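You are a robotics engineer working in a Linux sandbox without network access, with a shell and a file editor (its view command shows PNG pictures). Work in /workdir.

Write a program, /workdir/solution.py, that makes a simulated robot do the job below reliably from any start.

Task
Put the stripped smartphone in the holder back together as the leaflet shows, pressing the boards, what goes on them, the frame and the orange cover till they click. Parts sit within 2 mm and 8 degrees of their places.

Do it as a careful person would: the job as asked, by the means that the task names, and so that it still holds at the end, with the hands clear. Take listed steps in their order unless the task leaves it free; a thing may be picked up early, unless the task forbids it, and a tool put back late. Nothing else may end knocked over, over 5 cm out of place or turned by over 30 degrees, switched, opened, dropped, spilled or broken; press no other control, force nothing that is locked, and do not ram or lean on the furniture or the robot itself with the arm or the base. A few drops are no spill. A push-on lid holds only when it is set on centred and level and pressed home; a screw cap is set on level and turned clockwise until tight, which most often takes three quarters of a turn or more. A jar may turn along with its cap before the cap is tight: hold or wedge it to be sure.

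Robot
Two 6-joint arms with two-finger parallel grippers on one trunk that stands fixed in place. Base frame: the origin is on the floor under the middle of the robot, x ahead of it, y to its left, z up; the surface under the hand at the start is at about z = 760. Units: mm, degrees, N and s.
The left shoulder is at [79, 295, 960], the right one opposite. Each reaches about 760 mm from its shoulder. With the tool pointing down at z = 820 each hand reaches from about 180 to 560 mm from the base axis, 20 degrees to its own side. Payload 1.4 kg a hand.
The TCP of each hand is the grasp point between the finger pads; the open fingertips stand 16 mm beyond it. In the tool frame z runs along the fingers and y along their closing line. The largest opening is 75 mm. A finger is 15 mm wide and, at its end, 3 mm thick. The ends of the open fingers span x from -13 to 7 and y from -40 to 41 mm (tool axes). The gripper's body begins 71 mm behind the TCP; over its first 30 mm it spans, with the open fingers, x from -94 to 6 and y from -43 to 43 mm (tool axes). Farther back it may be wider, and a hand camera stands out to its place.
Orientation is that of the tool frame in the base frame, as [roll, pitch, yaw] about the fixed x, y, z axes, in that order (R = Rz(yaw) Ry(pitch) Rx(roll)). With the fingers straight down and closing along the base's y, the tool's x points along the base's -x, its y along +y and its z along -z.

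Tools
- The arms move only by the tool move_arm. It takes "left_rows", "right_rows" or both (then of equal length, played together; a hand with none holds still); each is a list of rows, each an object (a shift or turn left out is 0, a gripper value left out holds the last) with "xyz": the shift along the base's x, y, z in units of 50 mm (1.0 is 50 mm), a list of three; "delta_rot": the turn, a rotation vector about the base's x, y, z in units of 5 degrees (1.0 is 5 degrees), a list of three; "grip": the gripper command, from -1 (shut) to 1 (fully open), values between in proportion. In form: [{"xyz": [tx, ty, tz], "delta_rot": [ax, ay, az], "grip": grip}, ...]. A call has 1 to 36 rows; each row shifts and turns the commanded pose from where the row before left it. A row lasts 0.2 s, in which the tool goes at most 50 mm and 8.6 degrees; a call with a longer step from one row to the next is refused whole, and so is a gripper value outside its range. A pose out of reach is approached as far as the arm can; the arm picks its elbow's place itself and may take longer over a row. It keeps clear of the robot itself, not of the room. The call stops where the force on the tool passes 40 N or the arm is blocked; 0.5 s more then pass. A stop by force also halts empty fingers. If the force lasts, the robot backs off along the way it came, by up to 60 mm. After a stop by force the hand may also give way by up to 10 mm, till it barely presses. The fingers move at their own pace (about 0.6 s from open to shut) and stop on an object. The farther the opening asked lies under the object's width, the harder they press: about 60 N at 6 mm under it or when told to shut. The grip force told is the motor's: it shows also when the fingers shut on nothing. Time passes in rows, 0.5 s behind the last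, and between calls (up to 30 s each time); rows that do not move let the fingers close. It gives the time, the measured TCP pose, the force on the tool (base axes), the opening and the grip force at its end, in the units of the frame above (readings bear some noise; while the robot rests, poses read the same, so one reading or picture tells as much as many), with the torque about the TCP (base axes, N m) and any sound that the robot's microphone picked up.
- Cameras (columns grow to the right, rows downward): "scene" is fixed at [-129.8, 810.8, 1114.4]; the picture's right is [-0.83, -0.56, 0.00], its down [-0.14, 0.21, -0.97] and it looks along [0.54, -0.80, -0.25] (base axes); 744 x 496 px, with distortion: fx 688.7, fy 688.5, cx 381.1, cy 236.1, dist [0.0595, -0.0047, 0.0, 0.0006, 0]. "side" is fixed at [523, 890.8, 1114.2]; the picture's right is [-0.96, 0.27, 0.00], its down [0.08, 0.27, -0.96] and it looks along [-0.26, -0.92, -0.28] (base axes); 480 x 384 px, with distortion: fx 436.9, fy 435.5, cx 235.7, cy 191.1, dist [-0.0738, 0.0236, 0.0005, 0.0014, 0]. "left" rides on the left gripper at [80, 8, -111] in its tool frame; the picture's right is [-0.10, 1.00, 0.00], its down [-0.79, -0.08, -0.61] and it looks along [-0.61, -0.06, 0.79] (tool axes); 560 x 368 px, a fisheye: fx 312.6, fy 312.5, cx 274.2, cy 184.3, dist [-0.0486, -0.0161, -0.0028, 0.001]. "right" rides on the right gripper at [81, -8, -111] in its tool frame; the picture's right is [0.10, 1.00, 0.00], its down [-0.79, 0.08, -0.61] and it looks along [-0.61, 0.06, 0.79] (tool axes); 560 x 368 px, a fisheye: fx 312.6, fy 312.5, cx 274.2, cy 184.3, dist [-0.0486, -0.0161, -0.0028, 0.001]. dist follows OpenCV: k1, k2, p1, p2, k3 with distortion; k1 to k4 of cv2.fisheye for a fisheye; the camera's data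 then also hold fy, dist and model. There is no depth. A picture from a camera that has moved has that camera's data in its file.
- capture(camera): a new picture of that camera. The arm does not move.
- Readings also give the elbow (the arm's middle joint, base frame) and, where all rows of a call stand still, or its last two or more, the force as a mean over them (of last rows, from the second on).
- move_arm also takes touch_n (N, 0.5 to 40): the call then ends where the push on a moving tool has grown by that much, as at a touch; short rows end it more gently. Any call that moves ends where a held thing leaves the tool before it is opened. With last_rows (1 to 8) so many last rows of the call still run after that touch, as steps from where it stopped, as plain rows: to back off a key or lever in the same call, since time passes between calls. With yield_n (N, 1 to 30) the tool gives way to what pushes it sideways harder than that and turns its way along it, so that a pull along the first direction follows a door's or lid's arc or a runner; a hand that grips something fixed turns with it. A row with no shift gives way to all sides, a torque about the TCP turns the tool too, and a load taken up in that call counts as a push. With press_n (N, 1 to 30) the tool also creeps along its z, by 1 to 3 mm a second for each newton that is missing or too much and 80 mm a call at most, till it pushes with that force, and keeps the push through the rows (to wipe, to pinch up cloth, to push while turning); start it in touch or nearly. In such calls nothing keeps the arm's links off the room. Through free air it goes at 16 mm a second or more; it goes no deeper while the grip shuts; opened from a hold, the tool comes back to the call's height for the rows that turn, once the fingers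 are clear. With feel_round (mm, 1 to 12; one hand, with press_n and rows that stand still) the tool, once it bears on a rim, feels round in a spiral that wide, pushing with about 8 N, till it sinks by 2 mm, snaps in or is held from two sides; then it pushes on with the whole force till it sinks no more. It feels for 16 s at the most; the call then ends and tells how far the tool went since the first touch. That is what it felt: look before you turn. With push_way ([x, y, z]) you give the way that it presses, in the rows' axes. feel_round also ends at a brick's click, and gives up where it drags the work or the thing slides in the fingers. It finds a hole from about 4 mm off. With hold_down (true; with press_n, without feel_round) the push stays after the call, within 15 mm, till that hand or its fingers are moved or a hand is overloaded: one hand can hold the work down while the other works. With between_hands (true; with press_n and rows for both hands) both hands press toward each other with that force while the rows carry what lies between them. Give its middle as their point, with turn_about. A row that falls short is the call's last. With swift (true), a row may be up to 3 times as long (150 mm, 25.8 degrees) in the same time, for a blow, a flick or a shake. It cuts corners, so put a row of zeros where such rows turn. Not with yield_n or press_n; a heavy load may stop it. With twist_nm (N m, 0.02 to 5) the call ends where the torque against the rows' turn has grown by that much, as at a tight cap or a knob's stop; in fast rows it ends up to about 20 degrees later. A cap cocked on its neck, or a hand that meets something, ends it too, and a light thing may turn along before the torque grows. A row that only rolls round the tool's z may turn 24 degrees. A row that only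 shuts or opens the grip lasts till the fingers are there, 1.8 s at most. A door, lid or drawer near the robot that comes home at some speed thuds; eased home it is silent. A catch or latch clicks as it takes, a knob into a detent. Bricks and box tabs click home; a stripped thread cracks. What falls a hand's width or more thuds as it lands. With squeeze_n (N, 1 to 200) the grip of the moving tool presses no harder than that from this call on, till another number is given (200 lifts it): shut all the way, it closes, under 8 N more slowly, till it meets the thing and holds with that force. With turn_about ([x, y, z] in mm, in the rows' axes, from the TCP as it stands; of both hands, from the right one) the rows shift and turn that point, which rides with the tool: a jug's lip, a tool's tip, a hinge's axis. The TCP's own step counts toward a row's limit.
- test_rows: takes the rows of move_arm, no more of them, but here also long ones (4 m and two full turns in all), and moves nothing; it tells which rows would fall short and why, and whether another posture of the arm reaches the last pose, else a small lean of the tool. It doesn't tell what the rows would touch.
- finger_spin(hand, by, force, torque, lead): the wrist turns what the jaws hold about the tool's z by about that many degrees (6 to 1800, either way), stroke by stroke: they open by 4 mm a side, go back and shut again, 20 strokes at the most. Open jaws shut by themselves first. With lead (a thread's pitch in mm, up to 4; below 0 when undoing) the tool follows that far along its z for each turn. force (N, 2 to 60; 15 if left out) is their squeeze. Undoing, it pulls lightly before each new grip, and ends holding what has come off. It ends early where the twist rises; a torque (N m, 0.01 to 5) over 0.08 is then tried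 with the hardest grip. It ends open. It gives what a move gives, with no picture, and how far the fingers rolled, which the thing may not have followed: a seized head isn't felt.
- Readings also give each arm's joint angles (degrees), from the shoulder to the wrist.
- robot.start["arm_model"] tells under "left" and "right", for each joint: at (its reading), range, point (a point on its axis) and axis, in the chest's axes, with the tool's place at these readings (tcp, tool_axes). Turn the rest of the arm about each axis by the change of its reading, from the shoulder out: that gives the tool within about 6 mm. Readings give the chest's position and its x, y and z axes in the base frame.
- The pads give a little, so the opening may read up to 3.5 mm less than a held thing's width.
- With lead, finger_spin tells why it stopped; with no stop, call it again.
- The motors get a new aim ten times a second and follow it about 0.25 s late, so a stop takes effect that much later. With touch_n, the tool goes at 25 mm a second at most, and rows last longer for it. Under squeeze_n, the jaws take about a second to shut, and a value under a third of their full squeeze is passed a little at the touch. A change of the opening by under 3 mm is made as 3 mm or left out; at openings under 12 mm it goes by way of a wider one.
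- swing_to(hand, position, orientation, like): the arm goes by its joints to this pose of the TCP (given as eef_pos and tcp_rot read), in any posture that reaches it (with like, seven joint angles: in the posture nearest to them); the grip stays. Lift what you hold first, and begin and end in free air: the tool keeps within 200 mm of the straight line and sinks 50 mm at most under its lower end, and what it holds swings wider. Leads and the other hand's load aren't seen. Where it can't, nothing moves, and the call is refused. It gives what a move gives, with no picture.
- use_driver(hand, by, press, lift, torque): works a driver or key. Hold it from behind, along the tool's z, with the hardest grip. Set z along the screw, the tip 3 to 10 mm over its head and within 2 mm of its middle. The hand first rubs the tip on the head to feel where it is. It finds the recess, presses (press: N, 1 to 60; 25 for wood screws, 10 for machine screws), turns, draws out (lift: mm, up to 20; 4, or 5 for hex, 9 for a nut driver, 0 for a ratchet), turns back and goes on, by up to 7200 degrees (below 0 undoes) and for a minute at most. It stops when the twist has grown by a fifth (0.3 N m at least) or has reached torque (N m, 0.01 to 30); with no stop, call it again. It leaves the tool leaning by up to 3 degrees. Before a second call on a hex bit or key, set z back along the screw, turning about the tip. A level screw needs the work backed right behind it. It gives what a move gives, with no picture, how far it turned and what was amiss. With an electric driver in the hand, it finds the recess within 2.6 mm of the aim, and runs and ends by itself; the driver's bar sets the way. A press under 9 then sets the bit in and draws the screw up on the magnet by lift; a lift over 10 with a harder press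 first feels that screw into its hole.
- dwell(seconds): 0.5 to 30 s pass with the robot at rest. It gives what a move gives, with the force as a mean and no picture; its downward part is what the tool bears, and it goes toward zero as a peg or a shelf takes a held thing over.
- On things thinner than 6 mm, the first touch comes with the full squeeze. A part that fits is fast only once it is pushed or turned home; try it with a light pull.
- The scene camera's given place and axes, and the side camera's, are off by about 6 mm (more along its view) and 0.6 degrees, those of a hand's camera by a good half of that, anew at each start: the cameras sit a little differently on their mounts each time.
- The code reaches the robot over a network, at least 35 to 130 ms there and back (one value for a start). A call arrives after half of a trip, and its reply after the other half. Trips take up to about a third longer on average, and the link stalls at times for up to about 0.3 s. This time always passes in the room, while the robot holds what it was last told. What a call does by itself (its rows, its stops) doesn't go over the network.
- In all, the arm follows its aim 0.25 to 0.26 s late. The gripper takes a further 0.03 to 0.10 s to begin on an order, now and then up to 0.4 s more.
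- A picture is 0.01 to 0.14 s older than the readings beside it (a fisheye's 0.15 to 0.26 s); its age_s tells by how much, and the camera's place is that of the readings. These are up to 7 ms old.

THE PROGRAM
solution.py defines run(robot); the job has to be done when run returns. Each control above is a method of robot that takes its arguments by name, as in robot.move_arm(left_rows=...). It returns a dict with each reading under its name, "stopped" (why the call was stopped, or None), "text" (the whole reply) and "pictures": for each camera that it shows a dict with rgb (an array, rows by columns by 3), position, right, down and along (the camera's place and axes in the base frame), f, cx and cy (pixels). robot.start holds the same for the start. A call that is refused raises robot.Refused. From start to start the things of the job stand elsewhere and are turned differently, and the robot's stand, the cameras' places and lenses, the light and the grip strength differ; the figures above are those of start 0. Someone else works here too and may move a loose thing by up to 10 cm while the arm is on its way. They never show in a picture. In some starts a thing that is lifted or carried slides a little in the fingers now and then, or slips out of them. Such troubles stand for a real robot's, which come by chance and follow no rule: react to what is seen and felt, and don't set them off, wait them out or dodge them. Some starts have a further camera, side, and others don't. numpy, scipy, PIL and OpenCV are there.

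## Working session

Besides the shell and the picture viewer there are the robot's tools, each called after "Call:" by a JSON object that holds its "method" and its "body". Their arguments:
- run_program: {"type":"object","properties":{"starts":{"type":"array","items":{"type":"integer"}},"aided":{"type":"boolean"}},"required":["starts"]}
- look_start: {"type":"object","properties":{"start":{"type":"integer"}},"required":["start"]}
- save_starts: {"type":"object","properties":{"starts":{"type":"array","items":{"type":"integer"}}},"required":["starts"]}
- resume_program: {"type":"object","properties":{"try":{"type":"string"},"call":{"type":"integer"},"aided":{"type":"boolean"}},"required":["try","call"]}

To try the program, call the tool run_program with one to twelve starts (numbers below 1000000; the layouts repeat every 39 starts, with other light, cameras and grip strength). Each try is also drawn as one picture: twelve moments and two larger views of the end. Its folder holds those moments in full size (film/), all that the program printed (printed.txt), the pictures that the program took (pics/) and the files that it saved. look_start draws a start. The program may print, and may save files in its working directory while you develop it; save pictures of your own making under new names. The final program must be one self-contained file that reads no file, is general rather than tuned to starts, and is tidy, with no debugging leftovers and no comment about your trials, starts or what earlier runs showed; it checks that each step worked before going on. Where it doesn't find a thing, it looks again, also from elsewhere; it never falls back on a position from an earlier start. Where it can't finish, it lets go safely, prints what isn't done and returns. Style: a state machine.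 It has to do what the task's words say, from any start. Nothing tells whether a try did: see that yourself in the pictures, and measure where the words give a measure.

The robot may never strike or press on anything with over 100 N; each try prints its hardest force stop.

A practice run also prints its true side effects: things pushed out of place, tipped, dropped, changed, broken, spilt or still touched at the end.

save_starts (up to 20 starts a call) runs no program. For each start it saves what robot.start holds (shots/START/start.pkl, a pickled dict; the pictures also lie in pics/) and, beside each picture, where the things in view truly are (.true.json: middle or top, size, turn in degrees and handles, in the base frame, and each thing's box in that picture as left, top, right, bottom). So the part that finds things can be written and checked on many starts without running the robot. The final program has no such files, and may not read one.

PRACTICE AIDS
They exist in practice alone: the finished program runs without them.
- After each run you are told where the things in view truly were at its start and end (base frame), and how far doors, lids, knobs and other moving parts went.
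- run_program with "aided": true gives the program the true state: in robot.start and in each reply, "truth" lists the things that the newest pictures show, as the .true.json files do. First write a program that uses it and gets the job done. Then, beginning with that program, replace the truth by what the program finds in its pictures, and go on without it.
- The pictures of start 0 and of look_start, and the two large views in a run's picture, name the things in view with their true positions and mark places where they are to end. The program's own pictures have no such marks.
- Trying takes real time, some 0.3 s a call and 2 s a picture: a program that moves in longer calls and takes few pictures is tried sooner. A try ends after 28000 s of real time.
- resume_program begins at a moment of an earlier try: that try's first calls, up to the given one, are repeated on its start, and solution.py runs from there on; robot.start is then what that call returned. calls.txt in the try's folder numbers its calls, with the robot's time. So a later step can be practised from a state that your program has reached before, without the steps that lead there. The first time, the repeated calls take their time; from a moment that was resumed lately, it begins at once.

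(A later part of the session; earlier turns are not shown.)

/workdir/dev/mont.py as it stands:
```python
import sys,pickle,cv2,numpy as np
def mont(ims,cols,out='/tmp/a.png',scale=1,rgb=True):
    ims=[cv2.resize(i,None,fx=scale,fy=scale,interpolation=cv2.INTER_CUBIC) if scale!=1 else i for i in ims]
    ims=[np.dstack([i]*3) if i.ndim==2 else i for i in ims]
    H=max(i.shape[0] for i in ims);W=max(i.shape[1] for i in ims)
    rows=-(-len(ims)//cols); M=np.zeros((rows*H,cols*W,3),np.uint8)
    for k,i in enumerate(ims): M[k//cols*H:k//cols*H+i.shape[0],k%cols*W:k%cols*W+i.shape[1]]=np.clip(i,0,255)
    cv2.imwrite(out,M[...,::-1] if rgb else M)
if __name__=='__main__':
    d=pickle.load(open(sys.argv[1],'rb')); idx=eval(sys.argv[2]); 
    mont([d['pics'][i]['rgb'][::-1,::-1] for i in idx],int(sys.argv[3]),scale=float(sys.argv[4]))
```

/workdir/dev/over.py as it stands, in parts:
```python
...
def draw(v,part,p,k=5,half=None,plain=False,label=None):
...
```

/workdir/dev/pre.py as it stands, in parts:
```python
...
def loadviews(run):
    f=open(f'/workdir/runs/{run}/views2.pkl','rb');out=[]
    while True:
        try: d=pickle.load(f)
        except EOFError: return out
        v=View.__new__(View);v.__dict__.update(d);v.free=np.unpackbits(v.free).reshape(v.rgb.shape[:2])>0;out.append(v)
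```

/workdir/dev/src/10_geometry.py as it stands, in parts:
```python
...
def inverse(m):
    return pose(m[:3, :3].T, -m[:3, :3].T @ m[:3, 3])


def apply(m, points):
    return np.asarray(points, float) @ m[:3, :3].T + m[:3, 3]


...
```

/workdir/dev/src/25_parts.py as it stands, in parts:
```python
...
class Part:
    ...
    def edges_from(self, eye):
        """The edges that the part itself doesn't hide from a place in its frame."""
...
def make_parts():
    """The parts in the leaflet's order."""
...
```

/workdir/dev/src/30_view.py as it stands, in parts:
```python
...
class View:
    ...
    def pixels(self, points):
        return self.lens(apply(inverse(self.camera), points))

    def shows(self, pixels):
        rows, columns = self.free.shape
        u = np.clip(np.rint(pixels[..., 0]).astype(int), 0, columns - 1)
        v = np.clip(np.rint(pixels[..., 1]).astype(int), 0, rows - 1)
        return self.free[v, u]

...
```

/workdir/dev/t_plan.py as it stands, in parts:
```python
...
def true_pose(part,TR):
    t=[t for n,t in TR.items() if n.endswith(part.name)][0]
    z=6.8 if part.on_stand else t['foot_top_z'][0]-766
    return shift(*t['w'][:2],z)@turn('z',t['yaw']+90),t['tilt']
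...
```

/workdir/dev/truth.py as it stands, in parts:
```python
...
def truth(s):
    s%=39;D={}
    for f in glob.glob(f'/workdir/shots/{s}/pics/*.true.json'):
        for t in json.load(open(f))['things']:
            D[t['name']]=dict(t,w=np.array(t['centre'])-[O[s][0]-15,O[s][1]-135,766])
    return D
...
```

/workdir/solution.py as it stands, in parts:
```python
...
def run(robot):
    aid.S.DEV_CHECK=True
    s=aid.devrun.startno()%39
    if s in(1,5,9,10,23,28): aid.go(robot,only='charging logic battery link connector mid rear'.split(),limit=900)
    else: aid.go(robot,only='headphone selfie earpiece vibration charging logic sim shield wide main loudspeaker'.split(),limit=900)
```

```bash
cd /workdir/dev; cat > tv.py <<'EOF'
"""tv.py RUN:part[:max] ... : crops round the true start pose of a part in the views tagged with it"""
from over import *
from t_plan import true_pose
ims=[]
for a in sys.argv[1:]:
    run,name,*m=a.split(':');part=[p for p in make_parts() if p.name.startswith(name)][0];q,t=true_pose(part,truth(int(run.split('start')[1])))
    V=[v for v in loadviews(run) if v.tag[1] in(None,part.name) and v.held is None and v.shows(v.pixels(apply(q,part.middle))) and np.linalg.norm(v.eye-q[:3,3])<290]
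    ims+=[draw(v,part,q,3,50,True,f'{run[9:]} {v.n}') for v in V[:int(m[0]) if m else 6]]
mont(ims,6)
EOF
python3 tv.py 023_start74:head 023_start55:self 023_start60:self 023_start64:self 023_start47:self
```

```text
(no output)
```

View /tmp/a.png

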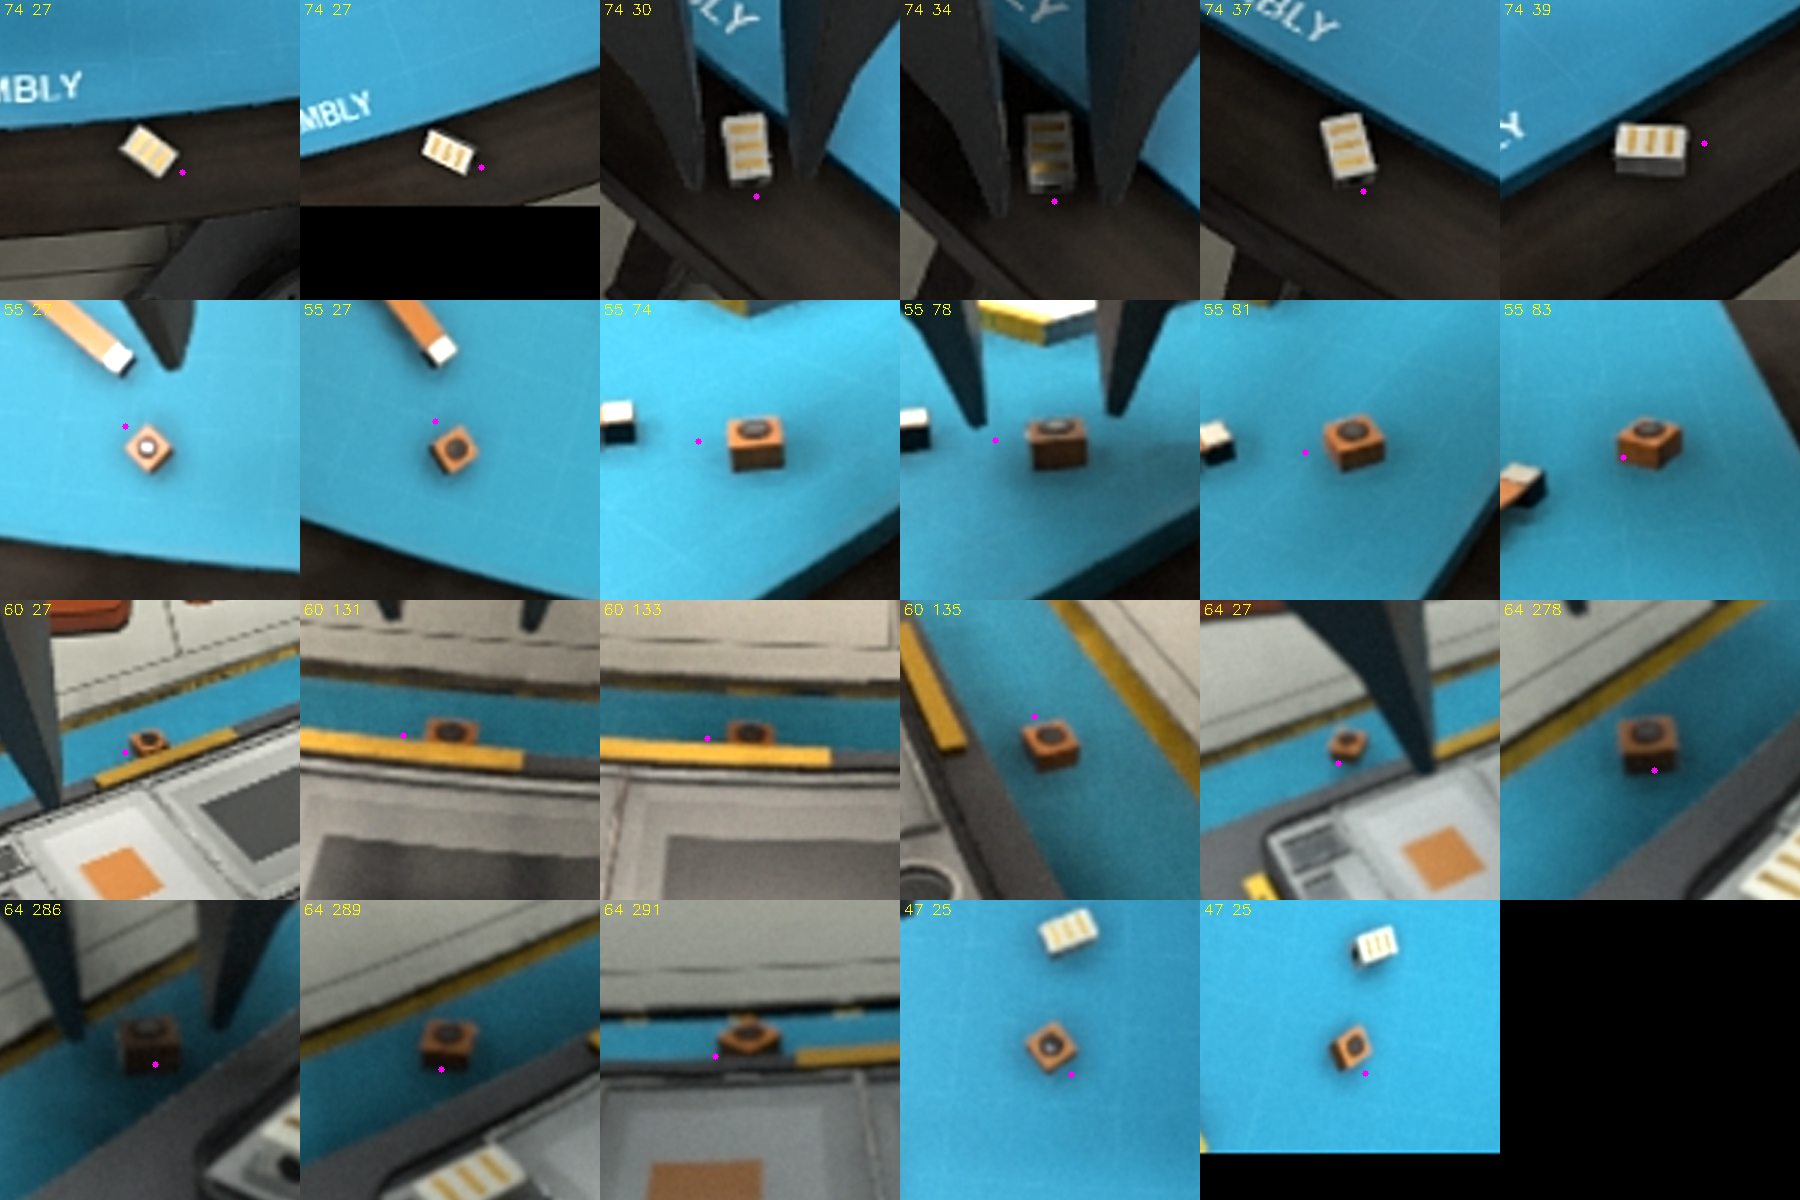

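```bash
cd /workdir; for s in 40 49; do echo "#### $s"; dev/lg 023_start$s "PLAN link" | grep -v "found\|held share\| q " | head -75; done
```

```text
#### 40
== PLAN link strip t 274.7
 hold ('left', 0, -90, 3) 0.2 (0, -33.3) False
== PICK link strip t 274.7
 spot 2.22 [0.03 -0.28 0. 0. 0. 0. ]
 spot 2.53 [0.27 1.44 0. -0. -0. 0.28]
 at grasp True 6 [-0.08 -0.08 -0.07 0.15 0.13 0.05] [47.56 57.16 64.9 35.28 67.75 -46.31]
 shut -1.0
== INSERT link strip t 297.6
 landed 6 [-0.17 -0.57 2.31] -> [0.07 -1.14 0.29] yaw -0.0
 landed 0 [0.3 0.31 3.74] -> [-0.12 -1.07 0.32] yaw 0.0
 landed 6 [0.3 0.55 2.29] -> [-0.24 -0.98 0.35] yaw -0.1
 landed 8 [-0.9 0.63 3.32] -> [-0.1 -1.02 0.26] yaw -0.2
 landed 2 [-0.6 0.92 3.83] -> [0.7 -1.25 0.31] yaw -0.1
 landed 2 [0.11 0.86 4.1 ] -> [0.13 -1.3 0.16] yaw -0.1
 landed 2 [0.08 -0.46 3.24] -> [0.28 -1.39 0.03] yaw 0.1
 landed 3 [-0.53 0.62 2.78] -> [0.51 -1.33 0.06] yaw 0.0
 landed 2 [-0.47 1.54 3.04] -> [0.47 -1.76 -0.05] yaw -0.4
 landed 1 [-0.19 0.37 2.8 ] -> [-0.83 0.59 0.12] yaw 0.2
 pressed [-1.1 1.3 20.5] False [-3.58 -0.11 -6.58]
 pressed [0.9 1.3 28.3] False [-7.27 1.28 -14.8 ]
 opened 2.9
== CHECK link strip t 395.0
 check share 0.85 like 0.84 [0.88 1.92 1.02 -0.94 -8.39 1.77]
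== PLAN link strip t 401.9
 hold ('left', 0, 90, -2) -0.6 (0, -33.3) False
== PICK link strip t 401.9
 spot on holder 0.81 0.69 [-0.06 0. -0.04 2.49 0.01 -0.11]
== PLAN link strip t 411.9
 hold ('left', 0, 90, 0) -1.6 (0, -33.3) False
== PICK link strip t 411.9
 spot on holder 0.91 0.79 [-0.05 0. -0.11 2.75 0.16 0.06]
== PLAN link strip t 419.9
 hold ('left', 0, 90, -2) -0.5 (0, -33.3) False
== PICK link strip t 419.9
 spot on holder 0.76 0.66 [0.04 0.14 -0.05 2.5 0.47 -0.17]
 spot on holder 0.82 0.6 [-0.1 0.12 -0.16 0.64 0.44 0.13]
 at grasp True 2 [0.48 -0.15 -0.01 0. 0.04 0.14] [23.11 47.75 81.06 37.21 80.73 113.1 ]
 shut -0.7
== INSERT link strip t 439.0
 landed 2 [0.11 0.21 3.26] -> [1.01 -1.44 -2.78] yaw -0.1
 landed 3 [-1.09 0.23 3.66] -> [1.13 -0.73 -3.12] yaw -0.0
 landed 4 [-0.84 1.16 2.14] -> [0.11 2.04 -2.13] yaw 0.0
 landed 2 [-0.22 -0.1 2.11] -> [-0.59 -2.27 -1.46] yaw -0.0
 landed 3 [-0.19 1.54 3.07] -> [0.21 0.45 -1.17] yaw -0.1
 pressed [-0.1 0.1 18.4] False [-3.08 6.01 -11.04]
 pressed [-0.1 0.2 24.2] False [-5.94 6.65 -15.37]
 opened 3.2
== CHECK link strip t 488.7
 check share 0.74 like 0.45 [-1.15 -0.96 -0.55 -1.21 7.54 -1.99]
== PLAN link strip t 495.1
 hold ('left', 0, 90, -3) 0.5 (0, -33.3) False
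== PICK link strip t 495.1
 spot on holder 0.89 0.67 [-0.2 0.44 0.06 2.71 0.26 0.25]
== PLAN link strip t 499.4
== EXAMINE link strip t 499.4
 examined 0.96 -6.0 [111.1 322.91 -6. -0. -0. 164.41]
== PLAN link strip t 506.7
== EXAMINE link strip t 506.7
 examined 1.59 -6.0 [108.51 288.7 -6. 0. 0. 165.88]
== PLAN link strip t 514.8
== EXAMINE link strip t 514.8
 examined 1.58 -6.0 [105.63 283.7 -6. -0. 0. 156.29]
== PLAN link strip t 520.6
== EXAMINE link strip t 520.6
 examined 1.58 -6.0 [107.2 286.61 -6. -0. -0. 163.6 ]
== PLAN link strip t 527.3
== EXAMINE link strip t 527.3
 examined 1.58 -6.0 [105.66 284.45 -6. -0. 0. 153.7 ]
== PLAN link strip t 534.1
== FINISH link strip t 534.1
END t 539.0.91 setbacks {None: 2, 'link strip': 13}
#### 49
== PLAN link strip t 213.1
 hold ('right', 0, -90, 0) -2.1 (0, -33.3) False
== PICK link strip t 213.1
 spot 2.13 [-0.36 -1.1 0. 0. 0. 0. ]
 spot 1.98 [0. -0. 0. -0. -0. 0.56]
 at grasp True 3 [-0.07 -0.28 0.45 0.3 0.02 0.06] [-10.42 29.85 115.45 36.87 90.7 74.74]
 shut -1.0
== INSERT link strip t 234.3
 landed 3 [-0.1 0.5 3. ] -> [1.14 2.25 1.93] yaw 0.1
 landed 4 [-0.2 -0.4 3.22] -> [0.19 2.07 2.22] yaw 0.0
 landed 5 [-0.46 -1.56 4.02] -> [0.25 1.47 2.89] yaw 0.3
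 landed 10 [0.99 0.76 5.04] -> [1.58 0.15 5.6 ] yaw 0.2
 landed 8 [-1.69 -0.65 1.97] -> [-1.64 2. 2.03] yaw 0.0
 landed 10 [-0.7 -1.7 2.93] -> [-1.58 2.03 2.06] yaw 0.2
 landed 10 [1.19 0.37 5.04] -> [1.49 -0.27 5.49] yaw -0.1
 landed 10 [0.5 0.45 4.3 ] -> [1.39 -0.22 5.36] yaw -0.1
 landed 10 [-0.37 0.65 4.17] -> [1.13 -0.16 5.7 ] yaw -0.2
 landed 9 [0.92 0.14 4.64] -> [0.89 -0.13 5.23] yaw -0.0
TROUBLE the right hand met something stopped in row 7 (right hand): the arm was blocked (hand on something outside); the commanded pose is now the measured one
== RECOVER link strip t 374.4
== LAY_DOWN link strip t 376.2
 opened 9.8
== PLAN link strip t 401.8
 hold ('right', 0, 90, 0) -1.8 (0, -33.3) False
== PICK link strip t 401.8
 spot 2.23 [0.98 -0.84 0. 0. 0. 0. ]
 spot -2.8 [-3.36 0.12 -0. 0. 0. 4.14]
== RECOVER link strip t 406.9
== EXAMINE link strip t 408.9
== SURVEY link strip t 415.1
== PLAN link strip t 450.3
== PLAN selfie camera t 450.3
== PLAN link strip t 450.3
== PLAN selfie camera t 450.3
== PLAN link strip t 450.3
== PLAN selfie camera t 450.3
== PLAN link strip t 450.3
== EXAMINE link strip t 450.3
== SURVEY link strip t 474.2
== PLAN link strip t 508.9
 hold ('left', 0, -90, 2) 3.8 (0, -33.3) False
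== PICK link strip t 508.9
 spot 1.06 [-4.05 -9.87 0. 0. 0. 1.68]
== PLAN link strip t 526.3
 hold ('left', 0, -90, 2) -1.4 (0, -33.3) [-90. 0. 0. 0. -0. 90.01]
== PICK link strip t 526.3
 spot 1.07 [3.51 3.22 0. -0. -0. 1.12]
 spot 0.92 [-1.44 1.82 -0. 0. -0. -1.68]
 at grasp True 3 [-0.16 0.37 0.38 -0.1 0.03 0.08] [-1.89 71.71 36.28 68.45 105.72 75.28]
 shut -7.0
== RECOVER link strip t 545.2
== EXAMINE link strip t 547.0
== SURVEY link strip t 556.1
== PLAN link strip t 592.7
== EXAMINE link strip t 592.7
== FINISH link strip t 618.6
END t 624.2.18 setbacks {'link strip': 13, 'selfie camera': 6}
```

```bash
cd /workdir/dev; cat > fv.py <<'EOF'
"""fv.py RUN n1-n2 ... [-k scale] [-o]: full views (kept) by call number with optional overlay of .part"""
from over import *
A=sys.argv[1:];ov='-o' in A;A=[a for a in A if a!='-o'];k=1.6
if '-k' in A: i=A.index('-k');k=float(A[i+1]);del A[i:i+2]
ims=[];PT={p.name:p for p in make_parts()}
for a in A:
    if 'start' in a: V=loadviews(a);continue
    lo,hi=(list(map(int,a.split('-')))*2)[:2]
    for v in V:
        if lo<=v.n<=hi:
            im=cv2.resize(np.clip(v.rgb*1.25,0,255).astype(np.uint8),None,fx=k,fy=k,interpolation=cv2.INTER_CUBIC)
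            if ov and hasattr(v,'part'):
                part=PT[v.tag[1]];E=part.edges_from(apply(inverse(v.part),v.eye));px=v.pixels(apply(v.part,E[:,:3]))
                for u in (px[v.shows(px)]+.5)*k-.5: cv2.circle(im,tuple(int(round(x)) for x in u),1,(0,255,0),-1)
            im=im[int(20*k):int(300*k),int(100*k):int(460*k)][::-1,::-1].copy();cv2.putText(im,str(v.n),(3,18),0,.6,(255,255,0),2);ims.append(im)
mont(ims,max(1,int(1800/360/k)))
EOF
python3 - <<'EOF'
from pre import *
for s in (40,48,49,62):
    print(s,[(v.n,int(hasattr(v,'part'))) for v in loadviews(f'023_start{s}') if v.tag[1]=='link strip'])
EOF
```

```text
40 [(208, 0), (212, 1), (221, 1), (223, 0), (227, 1), (235, 1), (238, 1), (247, 1), (252, 1), (262, 1), (267, 1), (272, 1), (277, 1), (281, 1), (287, 1), (292, 1), (297, 1), (300, 1), (307, 1), (309, 1), (312, 0), (314, 0), (316, 0), (320, 1), (325, 1), (327, 0), (331, 1), (335, 1), (341, 1), (348, 1), (353, 1), (357, 1), (363, 1), (370, 1), (372, 1), (374, 0), (376, 0), (378, 1), (380, 0), (382, 1), (384, 0), (386, 1), (388, 0), (390, 1), (392, 0), (394, 1)]
48 [(164, 0), (167, 1), (171, 1), (173, 0), (178, 1), (186, 1), (192, 1), (200, 1), (205, 1), (212, 1), (214, 1), (216, 0), (229, 1), (231, 1)]
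49 [(162, 0), (165, 1), (171, 1), (173, 0), (175, 1), (180, 1), (187, 1), (195, 1), (201, 1), (213, 1), (224, 1), (237, 1), (240, 1), (252, 1), (265, 1), (278, 1), (281, 1), (292, 1), (297, 0), (313, 0), (316, 0), (319, 0), (321, 0), (346, 0), (346, 0), (346, 0), (346, 0), (346, 0), (346, 0), (346, 0), (346, 0), (346, 0), (346, 0), (346, 0), (346, 0), (348, 0), (350, 0), (375, 0), (375, 0), (375, 0), (375, 0), (375, 0), (375, 0), (375, 0), (375, 0), (375, 0), (375, 0), (375, 0), (375, 0), (378, 0), (380, 0), (387, 1), (395, 0), (397, 0), (422, 0), (422, 0), (422, 0), (422, 0), (422, 0), (422, 0), (422, 0), (422, 0), (422, 0), (422, 0), (422, 0), (422, 0), (425, 0), (427, 0)]
62 [(209, 0), (213, 1), (222, 1), (224, 0), (228, 1), (234, 1), (240, 1), (242, 1)]
```

```bash
cd /workdir/dev; python3 fv.py 023_start40 223 235 307 309 023_start48 173 186 212 214 229 023_start49 175 213 316 -k 1.65
```

```text
(no output)
```

View /tmp/a.png

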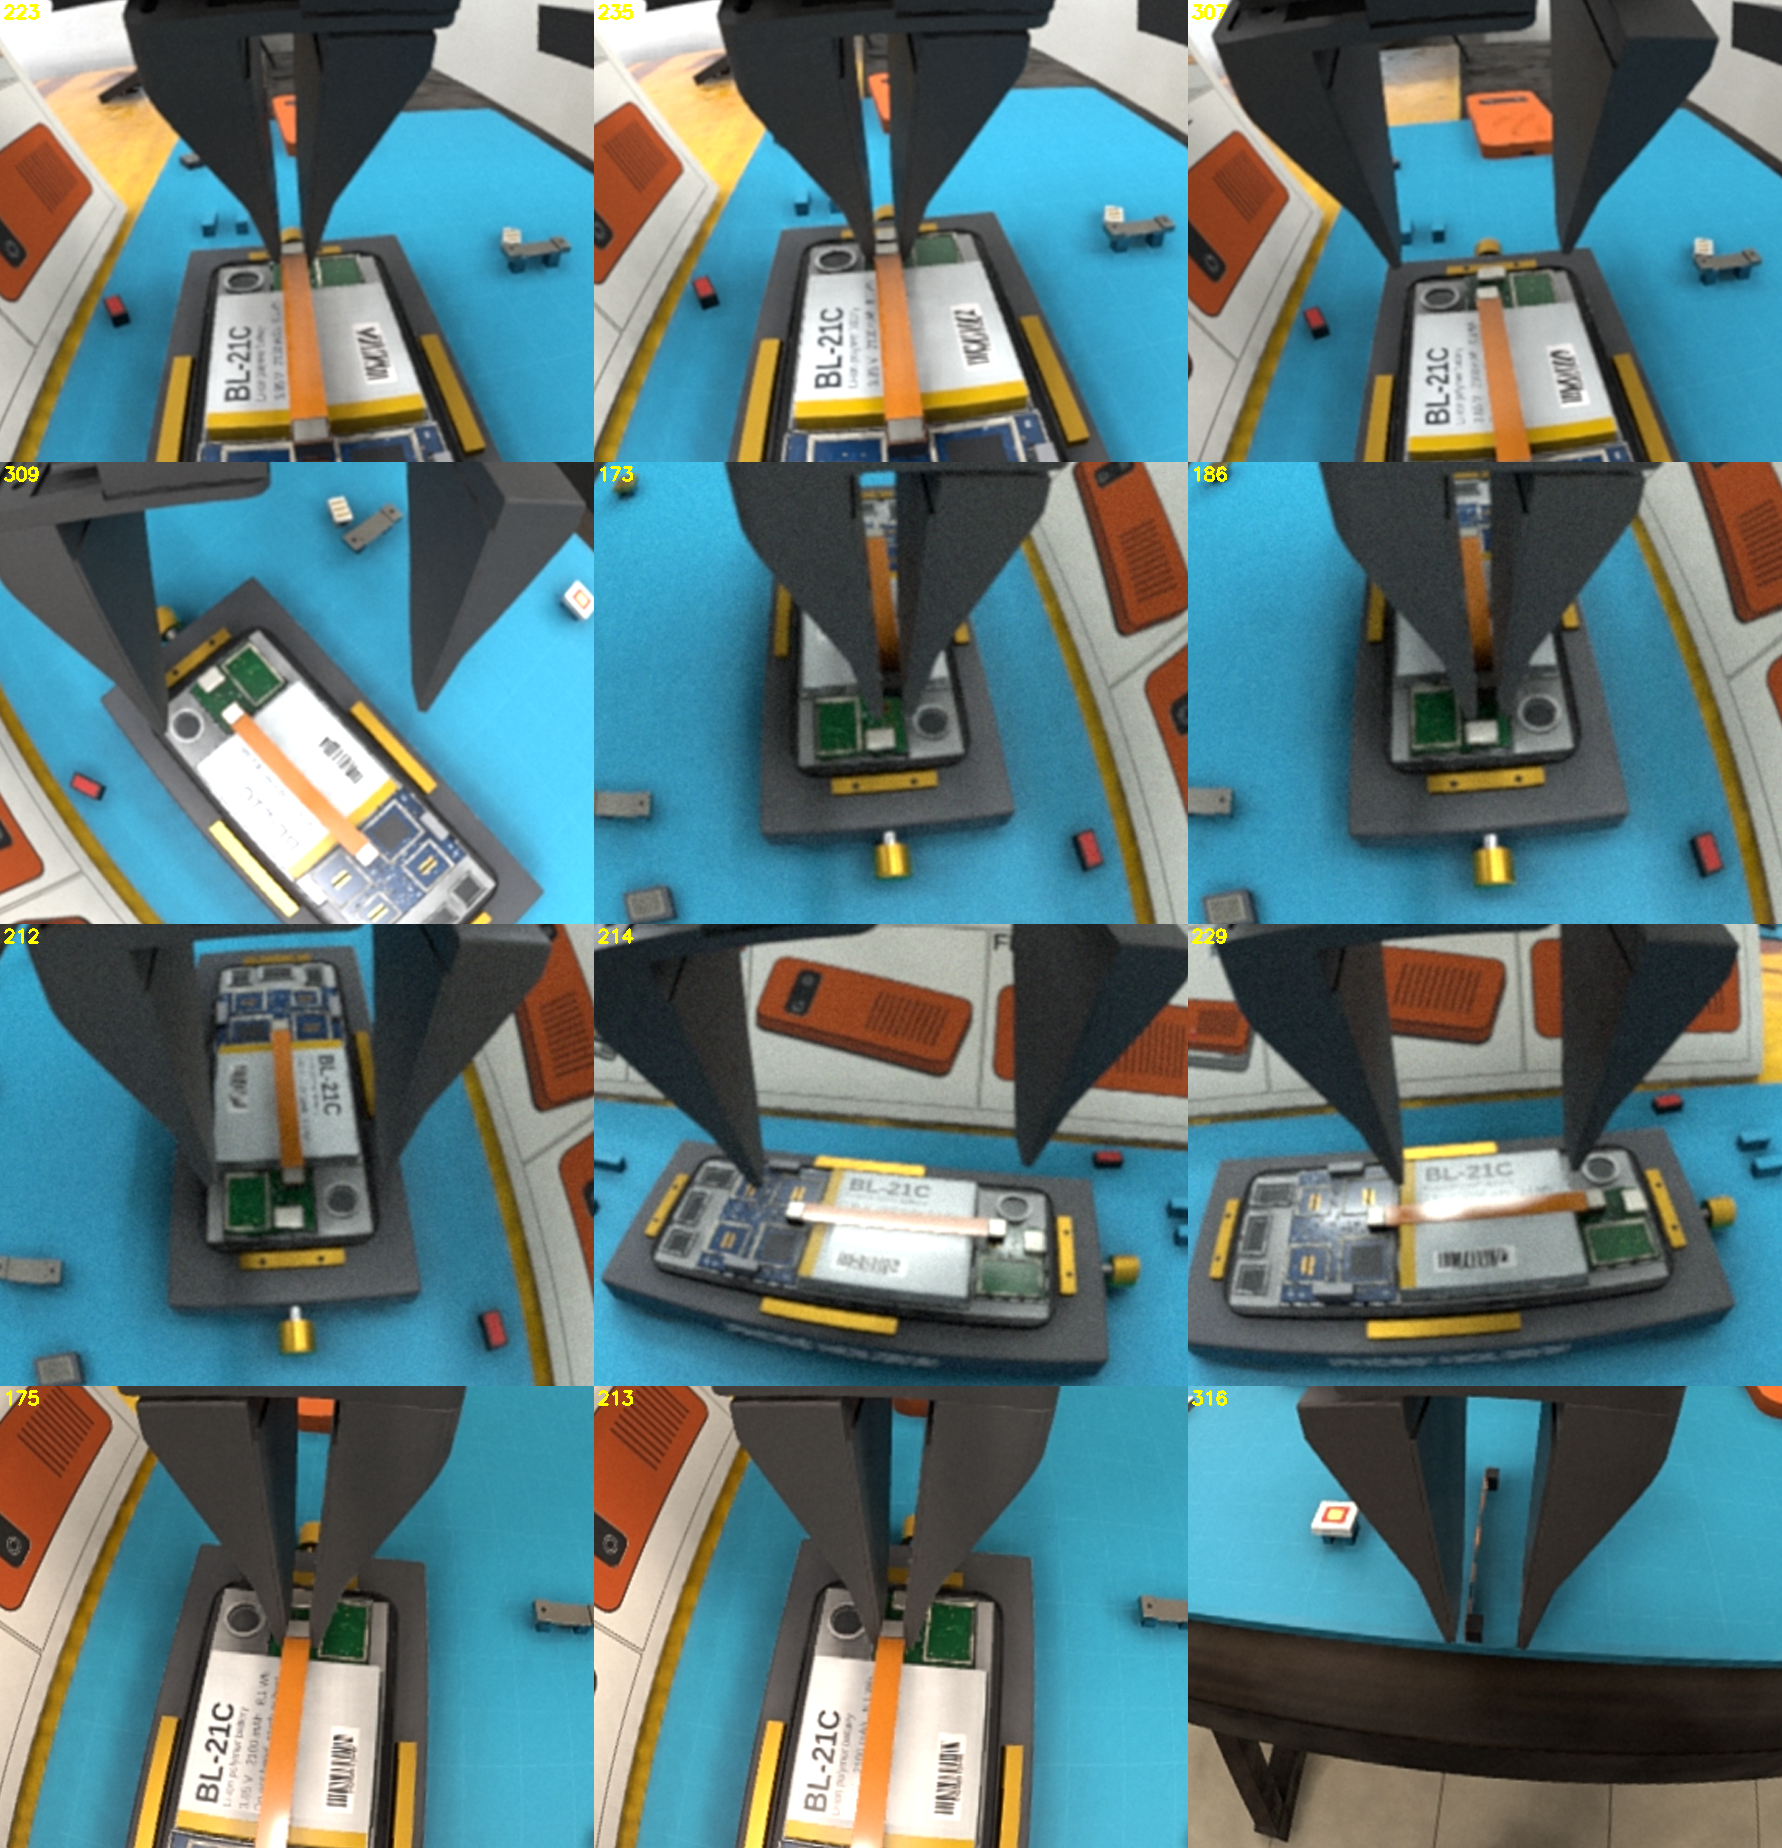

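```bash
cd /workdir; for s in 46; do echo "#### $s"; dev/lg 023_start$s "PLAN head" | grep -v "found\|held share\| q \|spot \|== PLAN\|== PICK\|shut -[01]\|opened\|at grasp True" | cut -c1-110| head -230; done
```

```text
#### 46
 hold ('left', 0, 90, -2) -4.2 (0, 0) False
== INSERT headphone module t 64.1
 landed 6 [0.51 -0.18 4.52] -> [0.19 -0.53 -0.36] yaw 0.4
 dragged 0 [-0.03 1.16 1.79 3.08]
 dragged 1 [0.63 1.37 2.12 2.65]
 cornered [-1. 1.] [-1.52 -1.31 -1.22] yaw 0.4
 landed 5 [-0.34 -0.17 3.78] -> [-1.74 0.73 -1.37] yaw -0.5
 landed 6 [1.23 -0.57 3.17] -> [-0.64 -0.19 -0.86] yaw -0.5
 dragged 1 [-1.13 0.33 0.86 1.47]
 dragged 0 [2.43 3.85]
 cornered [-1. -1.] [0.33 -0.74 -1.44] yaw -0.6
== CHECK headphone module t 127.3
 check share 0.89 like 0.81 [-0.07 -0.05 0.24 0.05 -1.32 0.07]
 hold ('left', 0, 90, -2) -3.3 (0, 0) False
== INSERT selfie camera t 151.0
 landed 2 [-0.25 0.2 2.62] -> [1.44 -0.85 0.75] yaw -0.6
 dragged 0 [1.31 1.75 2.28 2.82]
 dragged 1 [3.04]
 cornered [1. 1.] [0.87 0.78 -1.06] yaw -0.2
== CHECK selfie camera t 176.7
 check share 0.82 like 0.65 [0.55 -0.13 0.48 -3.29 -1.19 -1.97]
 hold ('left', 0, -90, 3) -0.3 (0, 0) False
 at grasp False 10 [-1.43 0.13 -1.06 0.19 -0.37 -0.1 ] [25.81 58.71 63.18 27.96 94.06 5.19]
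== INSERT earpiece t 206.1
 landed 2 [0.17 -0.11 3.9 ] -> [-1.85 0.95 0.79] yaw 0.4
 dragged 0 [4.24]
 dragged 1 [1.91 3.74]
 cornered [-1. 1.] [3.37 1.14 0.25] yaw 0.5
 landed 3 [-0.52 0.22 4.14] -> [-1.37 -0.07 -0.1 ] yaw -0.5
 dragged 1 [4.08]
 dragged 0 [2.59 3.8 ]
 cornered [-1. -1.] [0.68 2.77 -2.11] yaw -0.9
 landed 1 [0.17 0.27 4.56] -> [-0.31 0.83 0.98] yaw -0.2
 slid 0 [0.41 6.53] [6.53 1.2 ]
 landed 1 [0.05 0.08 4.65] -> [1.12 -0.3 0.91] yaw 0.5
 dragged 1 [1.07 1.5 1.88 2.41]
 dragged 0 [-1.82 -0.51 4. ]
 cornered [-1. 1.] [-0.15 4.46 -2.08] yaw 0.2
 landed 2 [-0.03 -0.05 3.26] -> [-0.04 0.04 -0.36] yaw -0.5
 dragged 0 [-0.84 3.73]
 dragged 1 [1. 4.38]
 cornered [-1. -1.] [0.88 2.64 -1.88] yaw -0.8
== LAY_DOWN earpiece t 282.0
 hold ('right', 1, 0, 2) -2.3 (0, 0) False
== INSERT earpiece t 314.1
 landed 6 [0.62 0.13 4.14] -> [2.06 0.49 0.89] yaw -0.7
 dragged 0 [-2.47 -0.73 2.82]
 dragged 1 [1.38 2.94]
 cornered [-1. -1.] [-0.32 -0.12 -0.59] yaw -0.4
== CHECK earpiece t 342.9
 check share 0.69 like 0.76 [-0.92 0.19 0.73 4.26 -1.03 0.12]
 hold ('right', 0, -90, 0) -5.2 (0, 0) False
== EXAMINE vibration motor t 356.2
 examined 2.06 0.0 [-168.01 106.47 0.02 -0. -0. 0.3 ]
 hold ('right', 0, -90, 0) -5.2 (0, 0) False
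 hold ('right', 0, -90, 0) -5.2 (0, 0) False
== INSERT vibration motor t 386.8
 landed 3 [0.16 -0.54 3.72] -> [-0.36 -0.35 -0.85] yaw 0.6
 dragged 0 [0.18 5.06]
 slid 1 [-0.63 6.64] [11.1 6.64]
 landed 1 [-0.02 -0.41 4.71] -> [0.3 -0.08 -0.95] yaw -0.7
 slid 1 [-0.33 0.79 2.42 7.27] [-2.55 7.27]
 landed 1 [-0.3 -0.06 3.68] -> [-1.11 0.8 -0.81] yaw 0.6
 dragged 0 [4.45]
 dragged 1 [3.57]
 cornered [1. -1.] [2.17 1.15 -2.73] yaw 0.4
== CHECK vibration motor t 435.5
 check share 0.55 like 0.41 [1.11 0.74 -0.93 -5.48 -5.68 -0.01]
 hold ('right', 0, -90, 0) -4.1 (6.75, -7.9) False
 shut 0.8
== INSERT charging board t 455.1
 landed 8 [-0.68 -0.31 3.35] -> [-1.23 0.08 -0.66] yaw -0.1
 dragged 0 [2.03 2.35 3.11]
 dragged 1 [0.91 1.41 1.82 2.57]
 cornered [1. 1.] [0.45 -1. -0.9 ] yaw 0.1
 level [0.42 -0.79 -0.34 -0.75 -0.23 -0.17]
 pressed [2.7 0.6 20.6] True [-1.64 -4.11 -9.19]
== CHECK charging board t 489.6
 check share 0.65 like 0.61 [0.13 0.08 0.73 1.46 -1.9 0.02]
 hold ('left', 0, 90, -2) -4.5 (0, 0.1) False
== INSERT logic board t 516.9
 landed 9 [0.74 -0.12 4.07] -> [-2.06 1.42 -0.33] yaw 0.3
 landed 4 [0.36 -1.08 3.31] -> [0.61 -0.18 0.08] yaw -0.1
 dragged 0 [0.75 3.49]
 dragged 1 [2.49 3.8 ]
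 cornered [-1. 1.] [0.44 -0.07 -0.03] yaw -0.3
 level [-0.34 -0.1 0.5 -0.71 -0.57 0.06]
 pressed [-1.4 0.5 22.3] True [-5.24 3.44 -8.41]
== CHECK logic board t 560.1
 check share 0.68 like 0.71 [0.28 -0.29 0.19 0.2 -0.23 -0.25]
 hold ('right', 1, 0, 2) -1.3 (0, 0) False
== INSERT sim reader t 589.5
 landed 2 [0.37 -0.13 4.18] -> [-0.69 -0.91 -0.97] yaw -0.1
 dragged 0 [1.63 2.39 3.66]
 dragged 1 [1.41 2.86]
 cornered [-1. -1.] [-2.26 -1.09 -1.24] yaw -0.4
 landed 6 [-0.15 0.3 3.86] -> [-1.5 -1.03 -1.69] yaw -0.0
 dragged 1 [1.03 2.6 3.88]
 dragged 0 [-1.92 -1.09 4.56]
 cornered [1. -1.] [2.06 0.6 -1.39] yaw -0.3
 level [2.5 -0.86 -0.55 1.1 0.7 -0.16]
 landed 2 [0.56 0.09 2.11] -> [1.62 0.16 -0.87] yaw 0.4
 dragged 0 [-0.33 0.86 2.03 2.48]
 dragged 1 [-0.58 1.11 3.54]
 cornered [-1. 1.] [-2.4 -0.73 -0.75] yaw 0.6
 landed 2 [-0.67 -0.35 2.46] -> [-0.81 -0.21 -0.7 ] yaw -0.4
 dragged 1 [0.06 0.55 3.71]
 dragged 0 [-0.68 0.81 2.06 2.89]
 cornered [-1. -1.] [-2.04 0.53 -0.44] yaw -0.6
 landed 4 [0.7 0.08 2.85] -> [-1.12 -0.76 -1.52] yaw 0.3
 dragged 0 [-2.99 4.23]
 dragged 1 [3.33]
 cornered [1. -1.] [1.88 0.61 -1.06] yaw -0.0
 level [2.29 -0.84 -0.43 0.95 0.52 0.1 ]
== LAY_DOWN sim reader t 690.6
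 hold ('right', 1, 0, 3) -0.4 (0, 0) False
== INSERT sim reader t 716.8
 landed 10 [-0.76 0.05 1.86] -> [-1.3 0.46 -1.08] yaw -0.1
 dragged 0 [3.04]
 dragged 1 [1.7 2.52 3.24]
 cornered [1. 1.] [2.42 -0.14 -1.1 ] yaw -0.3
 landed 2 [-0.03 0.57 2.45] -> [-0.93 -0.43 -1.01] yaw 0.1
 dragged 1 [0.89 1.33 3.68]
 dragged 0 [-1.25 4.01]
 cornered [1. -1.] [2.24 0.34 -0.89] yaw -0.2
 landed 2 [-0.55 0.5 3.65] -> [1.27 0.68 -0.96] yaw -0.1
 dragged 0 [-1.88 -1.03 -0.51 1.84]
 dragged 1 [-0.54 1.02 4.01]
 cornered [-1. -1.] [-2.73 0.36 -0.77] yaw -0.1
 landed 1 [0.03 -0.1 3.86] -> [-0.41 -0.26 -0.36] yaw 0.6
 dragged 1 [-0.4 1.21 1.75 2.57]
 dragged 0 [-0.88 0.18 1.02 1.3 ]
 cornered [-1. 1.] [-1.98 -1.72 -0.55] yaw 0.9
 landed 6 [-0.62 -0.38 2.21] -> [-0.92 -1. -0.47] yaw -0.3
 dragged 0 [-3.62 2.34 2.88]
 dragged 1 [1.91 3.08]
 cornered [1. 1.] [2.36 -0.37 -0.75] yaw -0.4
== LAY_DOWN sim reader t 818.0
 hold ('left', 1, 0, 4) 0.1 (0, 0) False
 (bench share 0.42 145.48 call 690 )
== RECOVER sim reader t 845.8
== EXAMINE sim reader t 848.3
 examined 2.22 0.0 [-149.54 59.98 0.02 -0. 0. 0.3 ]
 hold ('left', 1, 0, 4) 0.1 (0, 0) False
== INSERT sim reader t 871.0
 landed 2 [0.63 -0.38 2.86] -> [-0.76 -0.06 -1.34] yaw -0.4
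 dragged 0 [-2.37 4.23]
 dragged 1 [1.44 2.57 3.08]
 cornered [1. 1.] [2.92 -0.52 -1.03] yaw 0.3
 landed 3 [-0.33 0.06 3.03] -> [-0.11 -0.26 0. ] yaw -0.3
 dragged 1 [0.35 3.25]
 dragged 0 [-0.33 -0.01 0.22 0.67]
 cornered [-1. -1.] [-2.86 0.4 -0.6 ] yaw -0.2
 landed 8 [-0.24 0. 2.87] -> [0.69 1.56 -0.21] yaw 0.2
 dragged 0 [-0.98 -0.15 0.7 1.23]
 dragged 1 [1.29 2.51 3.46]
 cornered [-1. 1.] [-2.67 -0.42 -0.37] yaw 0.5
 landed 10 [-0.76 -0.23 3.56] -> [-1.27 0.14 0.09] yaw -0.2
 slid 1 [0.56] [-8.54 0.56]
 landed 3 [-0.51 0.25 2.2 ] -> [1.23 1.16 -0.65] yaw -0.1
 dragged 0 [3.26]
 dragged 1 [3.29]
 cornered [1. 1.] [1.99 -0.34 -0.4 ] yaw -0.0
 level [2.89 0.28 -0.07 -0.78 0.87 -0.12]
== LAY_DOWN sim reader t 980.6
== FINISH None t 996.6
END t 1000.8.04 setbacks {'earpiece': 1, 'vibration motor': 3, 'sim reader': 4}
```

```bash
cd /workdir; dev/lg 023_start46 "PLAN vib" 36 | cut -c1-120; cd dev; python3 - <<'EOF'
from pre import *
V=loadviews('023_start46')
for n in('vibration motor','sim reader'):print([(v.n,int(hasattr(v,'part'))) for v in V if v.tag[1]==n])
EOF
python3 over.py 023_start46 vib; cp /tmp/a.png /tmp/b.png; python3 over.py 023_start46 sim "[0,1,2,3,4,5,6,7,8,18,19,20,21,22,23,24,25,26]"
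```

```text
== PLAN vibration motor t 348.9
 hold ('right', 0, -90, 0) -5.2 (0, 0) False
== PICK vibration motor t 348.9
 spot -2.62 [-7.66 -5.74 0. 0. 0. -5.76]
== EXAMINE vibration motor t 356.2
 examined 2.06 0.0 [-168.01 106.47 0.02 -0. -0. 0.3 ]
== PLAN vibration motor t 363.0
 hold ('right', 0, -90, 0) -5.2 (0, 0) False
== PICK vibration motor t 363.0
 spot 1.61 [0.12 -0.45 -0. -0. 0. -13.76]
== PLAN vibration motor t 367.9
 hold ('right', 0, -90, 0) -5.2 (0, 0) False
== PICK vibration motor t 367.9
 spot 1.64 [-0.82 -0.33 -0. -0. -0. 13.76]
 spot 0.7 [0.29 0.16 -0. 0. 0. 5.4 ]
 at grasp True 7 [0.36 -0.49 -0.45 0.19 0.13 -0.21] [46.19 48.76 78.93 48.51 87.7 71.61]
 shut -1.65
 held share 0.18 like 0.13 [-0.02 -0.33 0.01 0.04 -0. -0. ]
== INSERT vibration motor t 386.8
 q [16.78 51.89 65.52 58.65 87.86 107.66]
 held share 0.24 like 0.28 [0.03 -0.83 0.02 0.05 -0.01 -0. ]
 landed 3 [0.16 -0.54 3.72] -> [-0.36 -0.35 -0.85] yaw 0.6
 dragged 0 [0.18 5.06]
 slid 1 [-0.63 6.64] [11.1 6.64]
 held share 0.23 like 0.30 [-0.16 1.41 -0.04 -0.49 -0.06 0. ]
 landed 1 [-0.02 -0.41 4.71] -> [0.3 -0.08 -0.95] yaw -0.7
 slid 1 [-0.33 0.79 2.42 7.27] [-2.55 7.27]
 held share 0.32 like 0.24 [0.12 1.59 -0.04 -0.06 0.01 -0. ]
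 landed 1 [-0.3 -0.06 3.68] -> [-1.11 0.8 -0.81] yaw 0.6
 dragged 0 [4.45]
 dragged 1 [3.57]
 cornered [1. -1.] [2.17 1.15 -2.73] yaw 0.4
 opened 2.25
== CHECK vibration motor t 435.5
 check share 0.55 like 0.41 [1.11 0.74 -0.93 -5.48 -5.68 -0.01]
== PLAN charging board t 441.4
[(277, 0), (279, 0), (281, 1), (283, 0), (285, 0), (289, 1), (299, 1), (301, 0), (305, 1), (310, 1), (319, 1), (322, 1), (332, 1), (335, 1), (340, 1), (345, 1), (347, 1)]
[(450, 0), (455, 1), (460, 1), (462, 0), (466, 1), (470, 1), (478, 1), (482, 1), (490, 1), (499, 1), (502, 1), (506, 1), (510, 1), (520, 1), (524, 1), (528, 1), (538, 1), (544, 1), (550, 1), (556, 1), (559, 1), (562, 0), (571, 0), (574, 1), (579, 1), (581, 0), (583, 1), (595, 1), (602, 1), (606, 1), (610, 1), (618, 1), (621, 1), (625, 1), (635, 1), (640, 1), (643, 1), (654, 1), (661, 1), (669, 1), (677, 1), (680, 0), (690, 0), (694, 0), (697, 0), (699, 1), (701, 0), (704, 1), (710, 1), (712, 0), (716, 1), (720, 1), (728, 1), (732, 1), (737, 1), (746, 1), (754, 1), (764, 1), (774, 1), (779, 1), (791, 1), (797, 1), (802, 1), (807, 1), (810, 1), (813, 0)]
```

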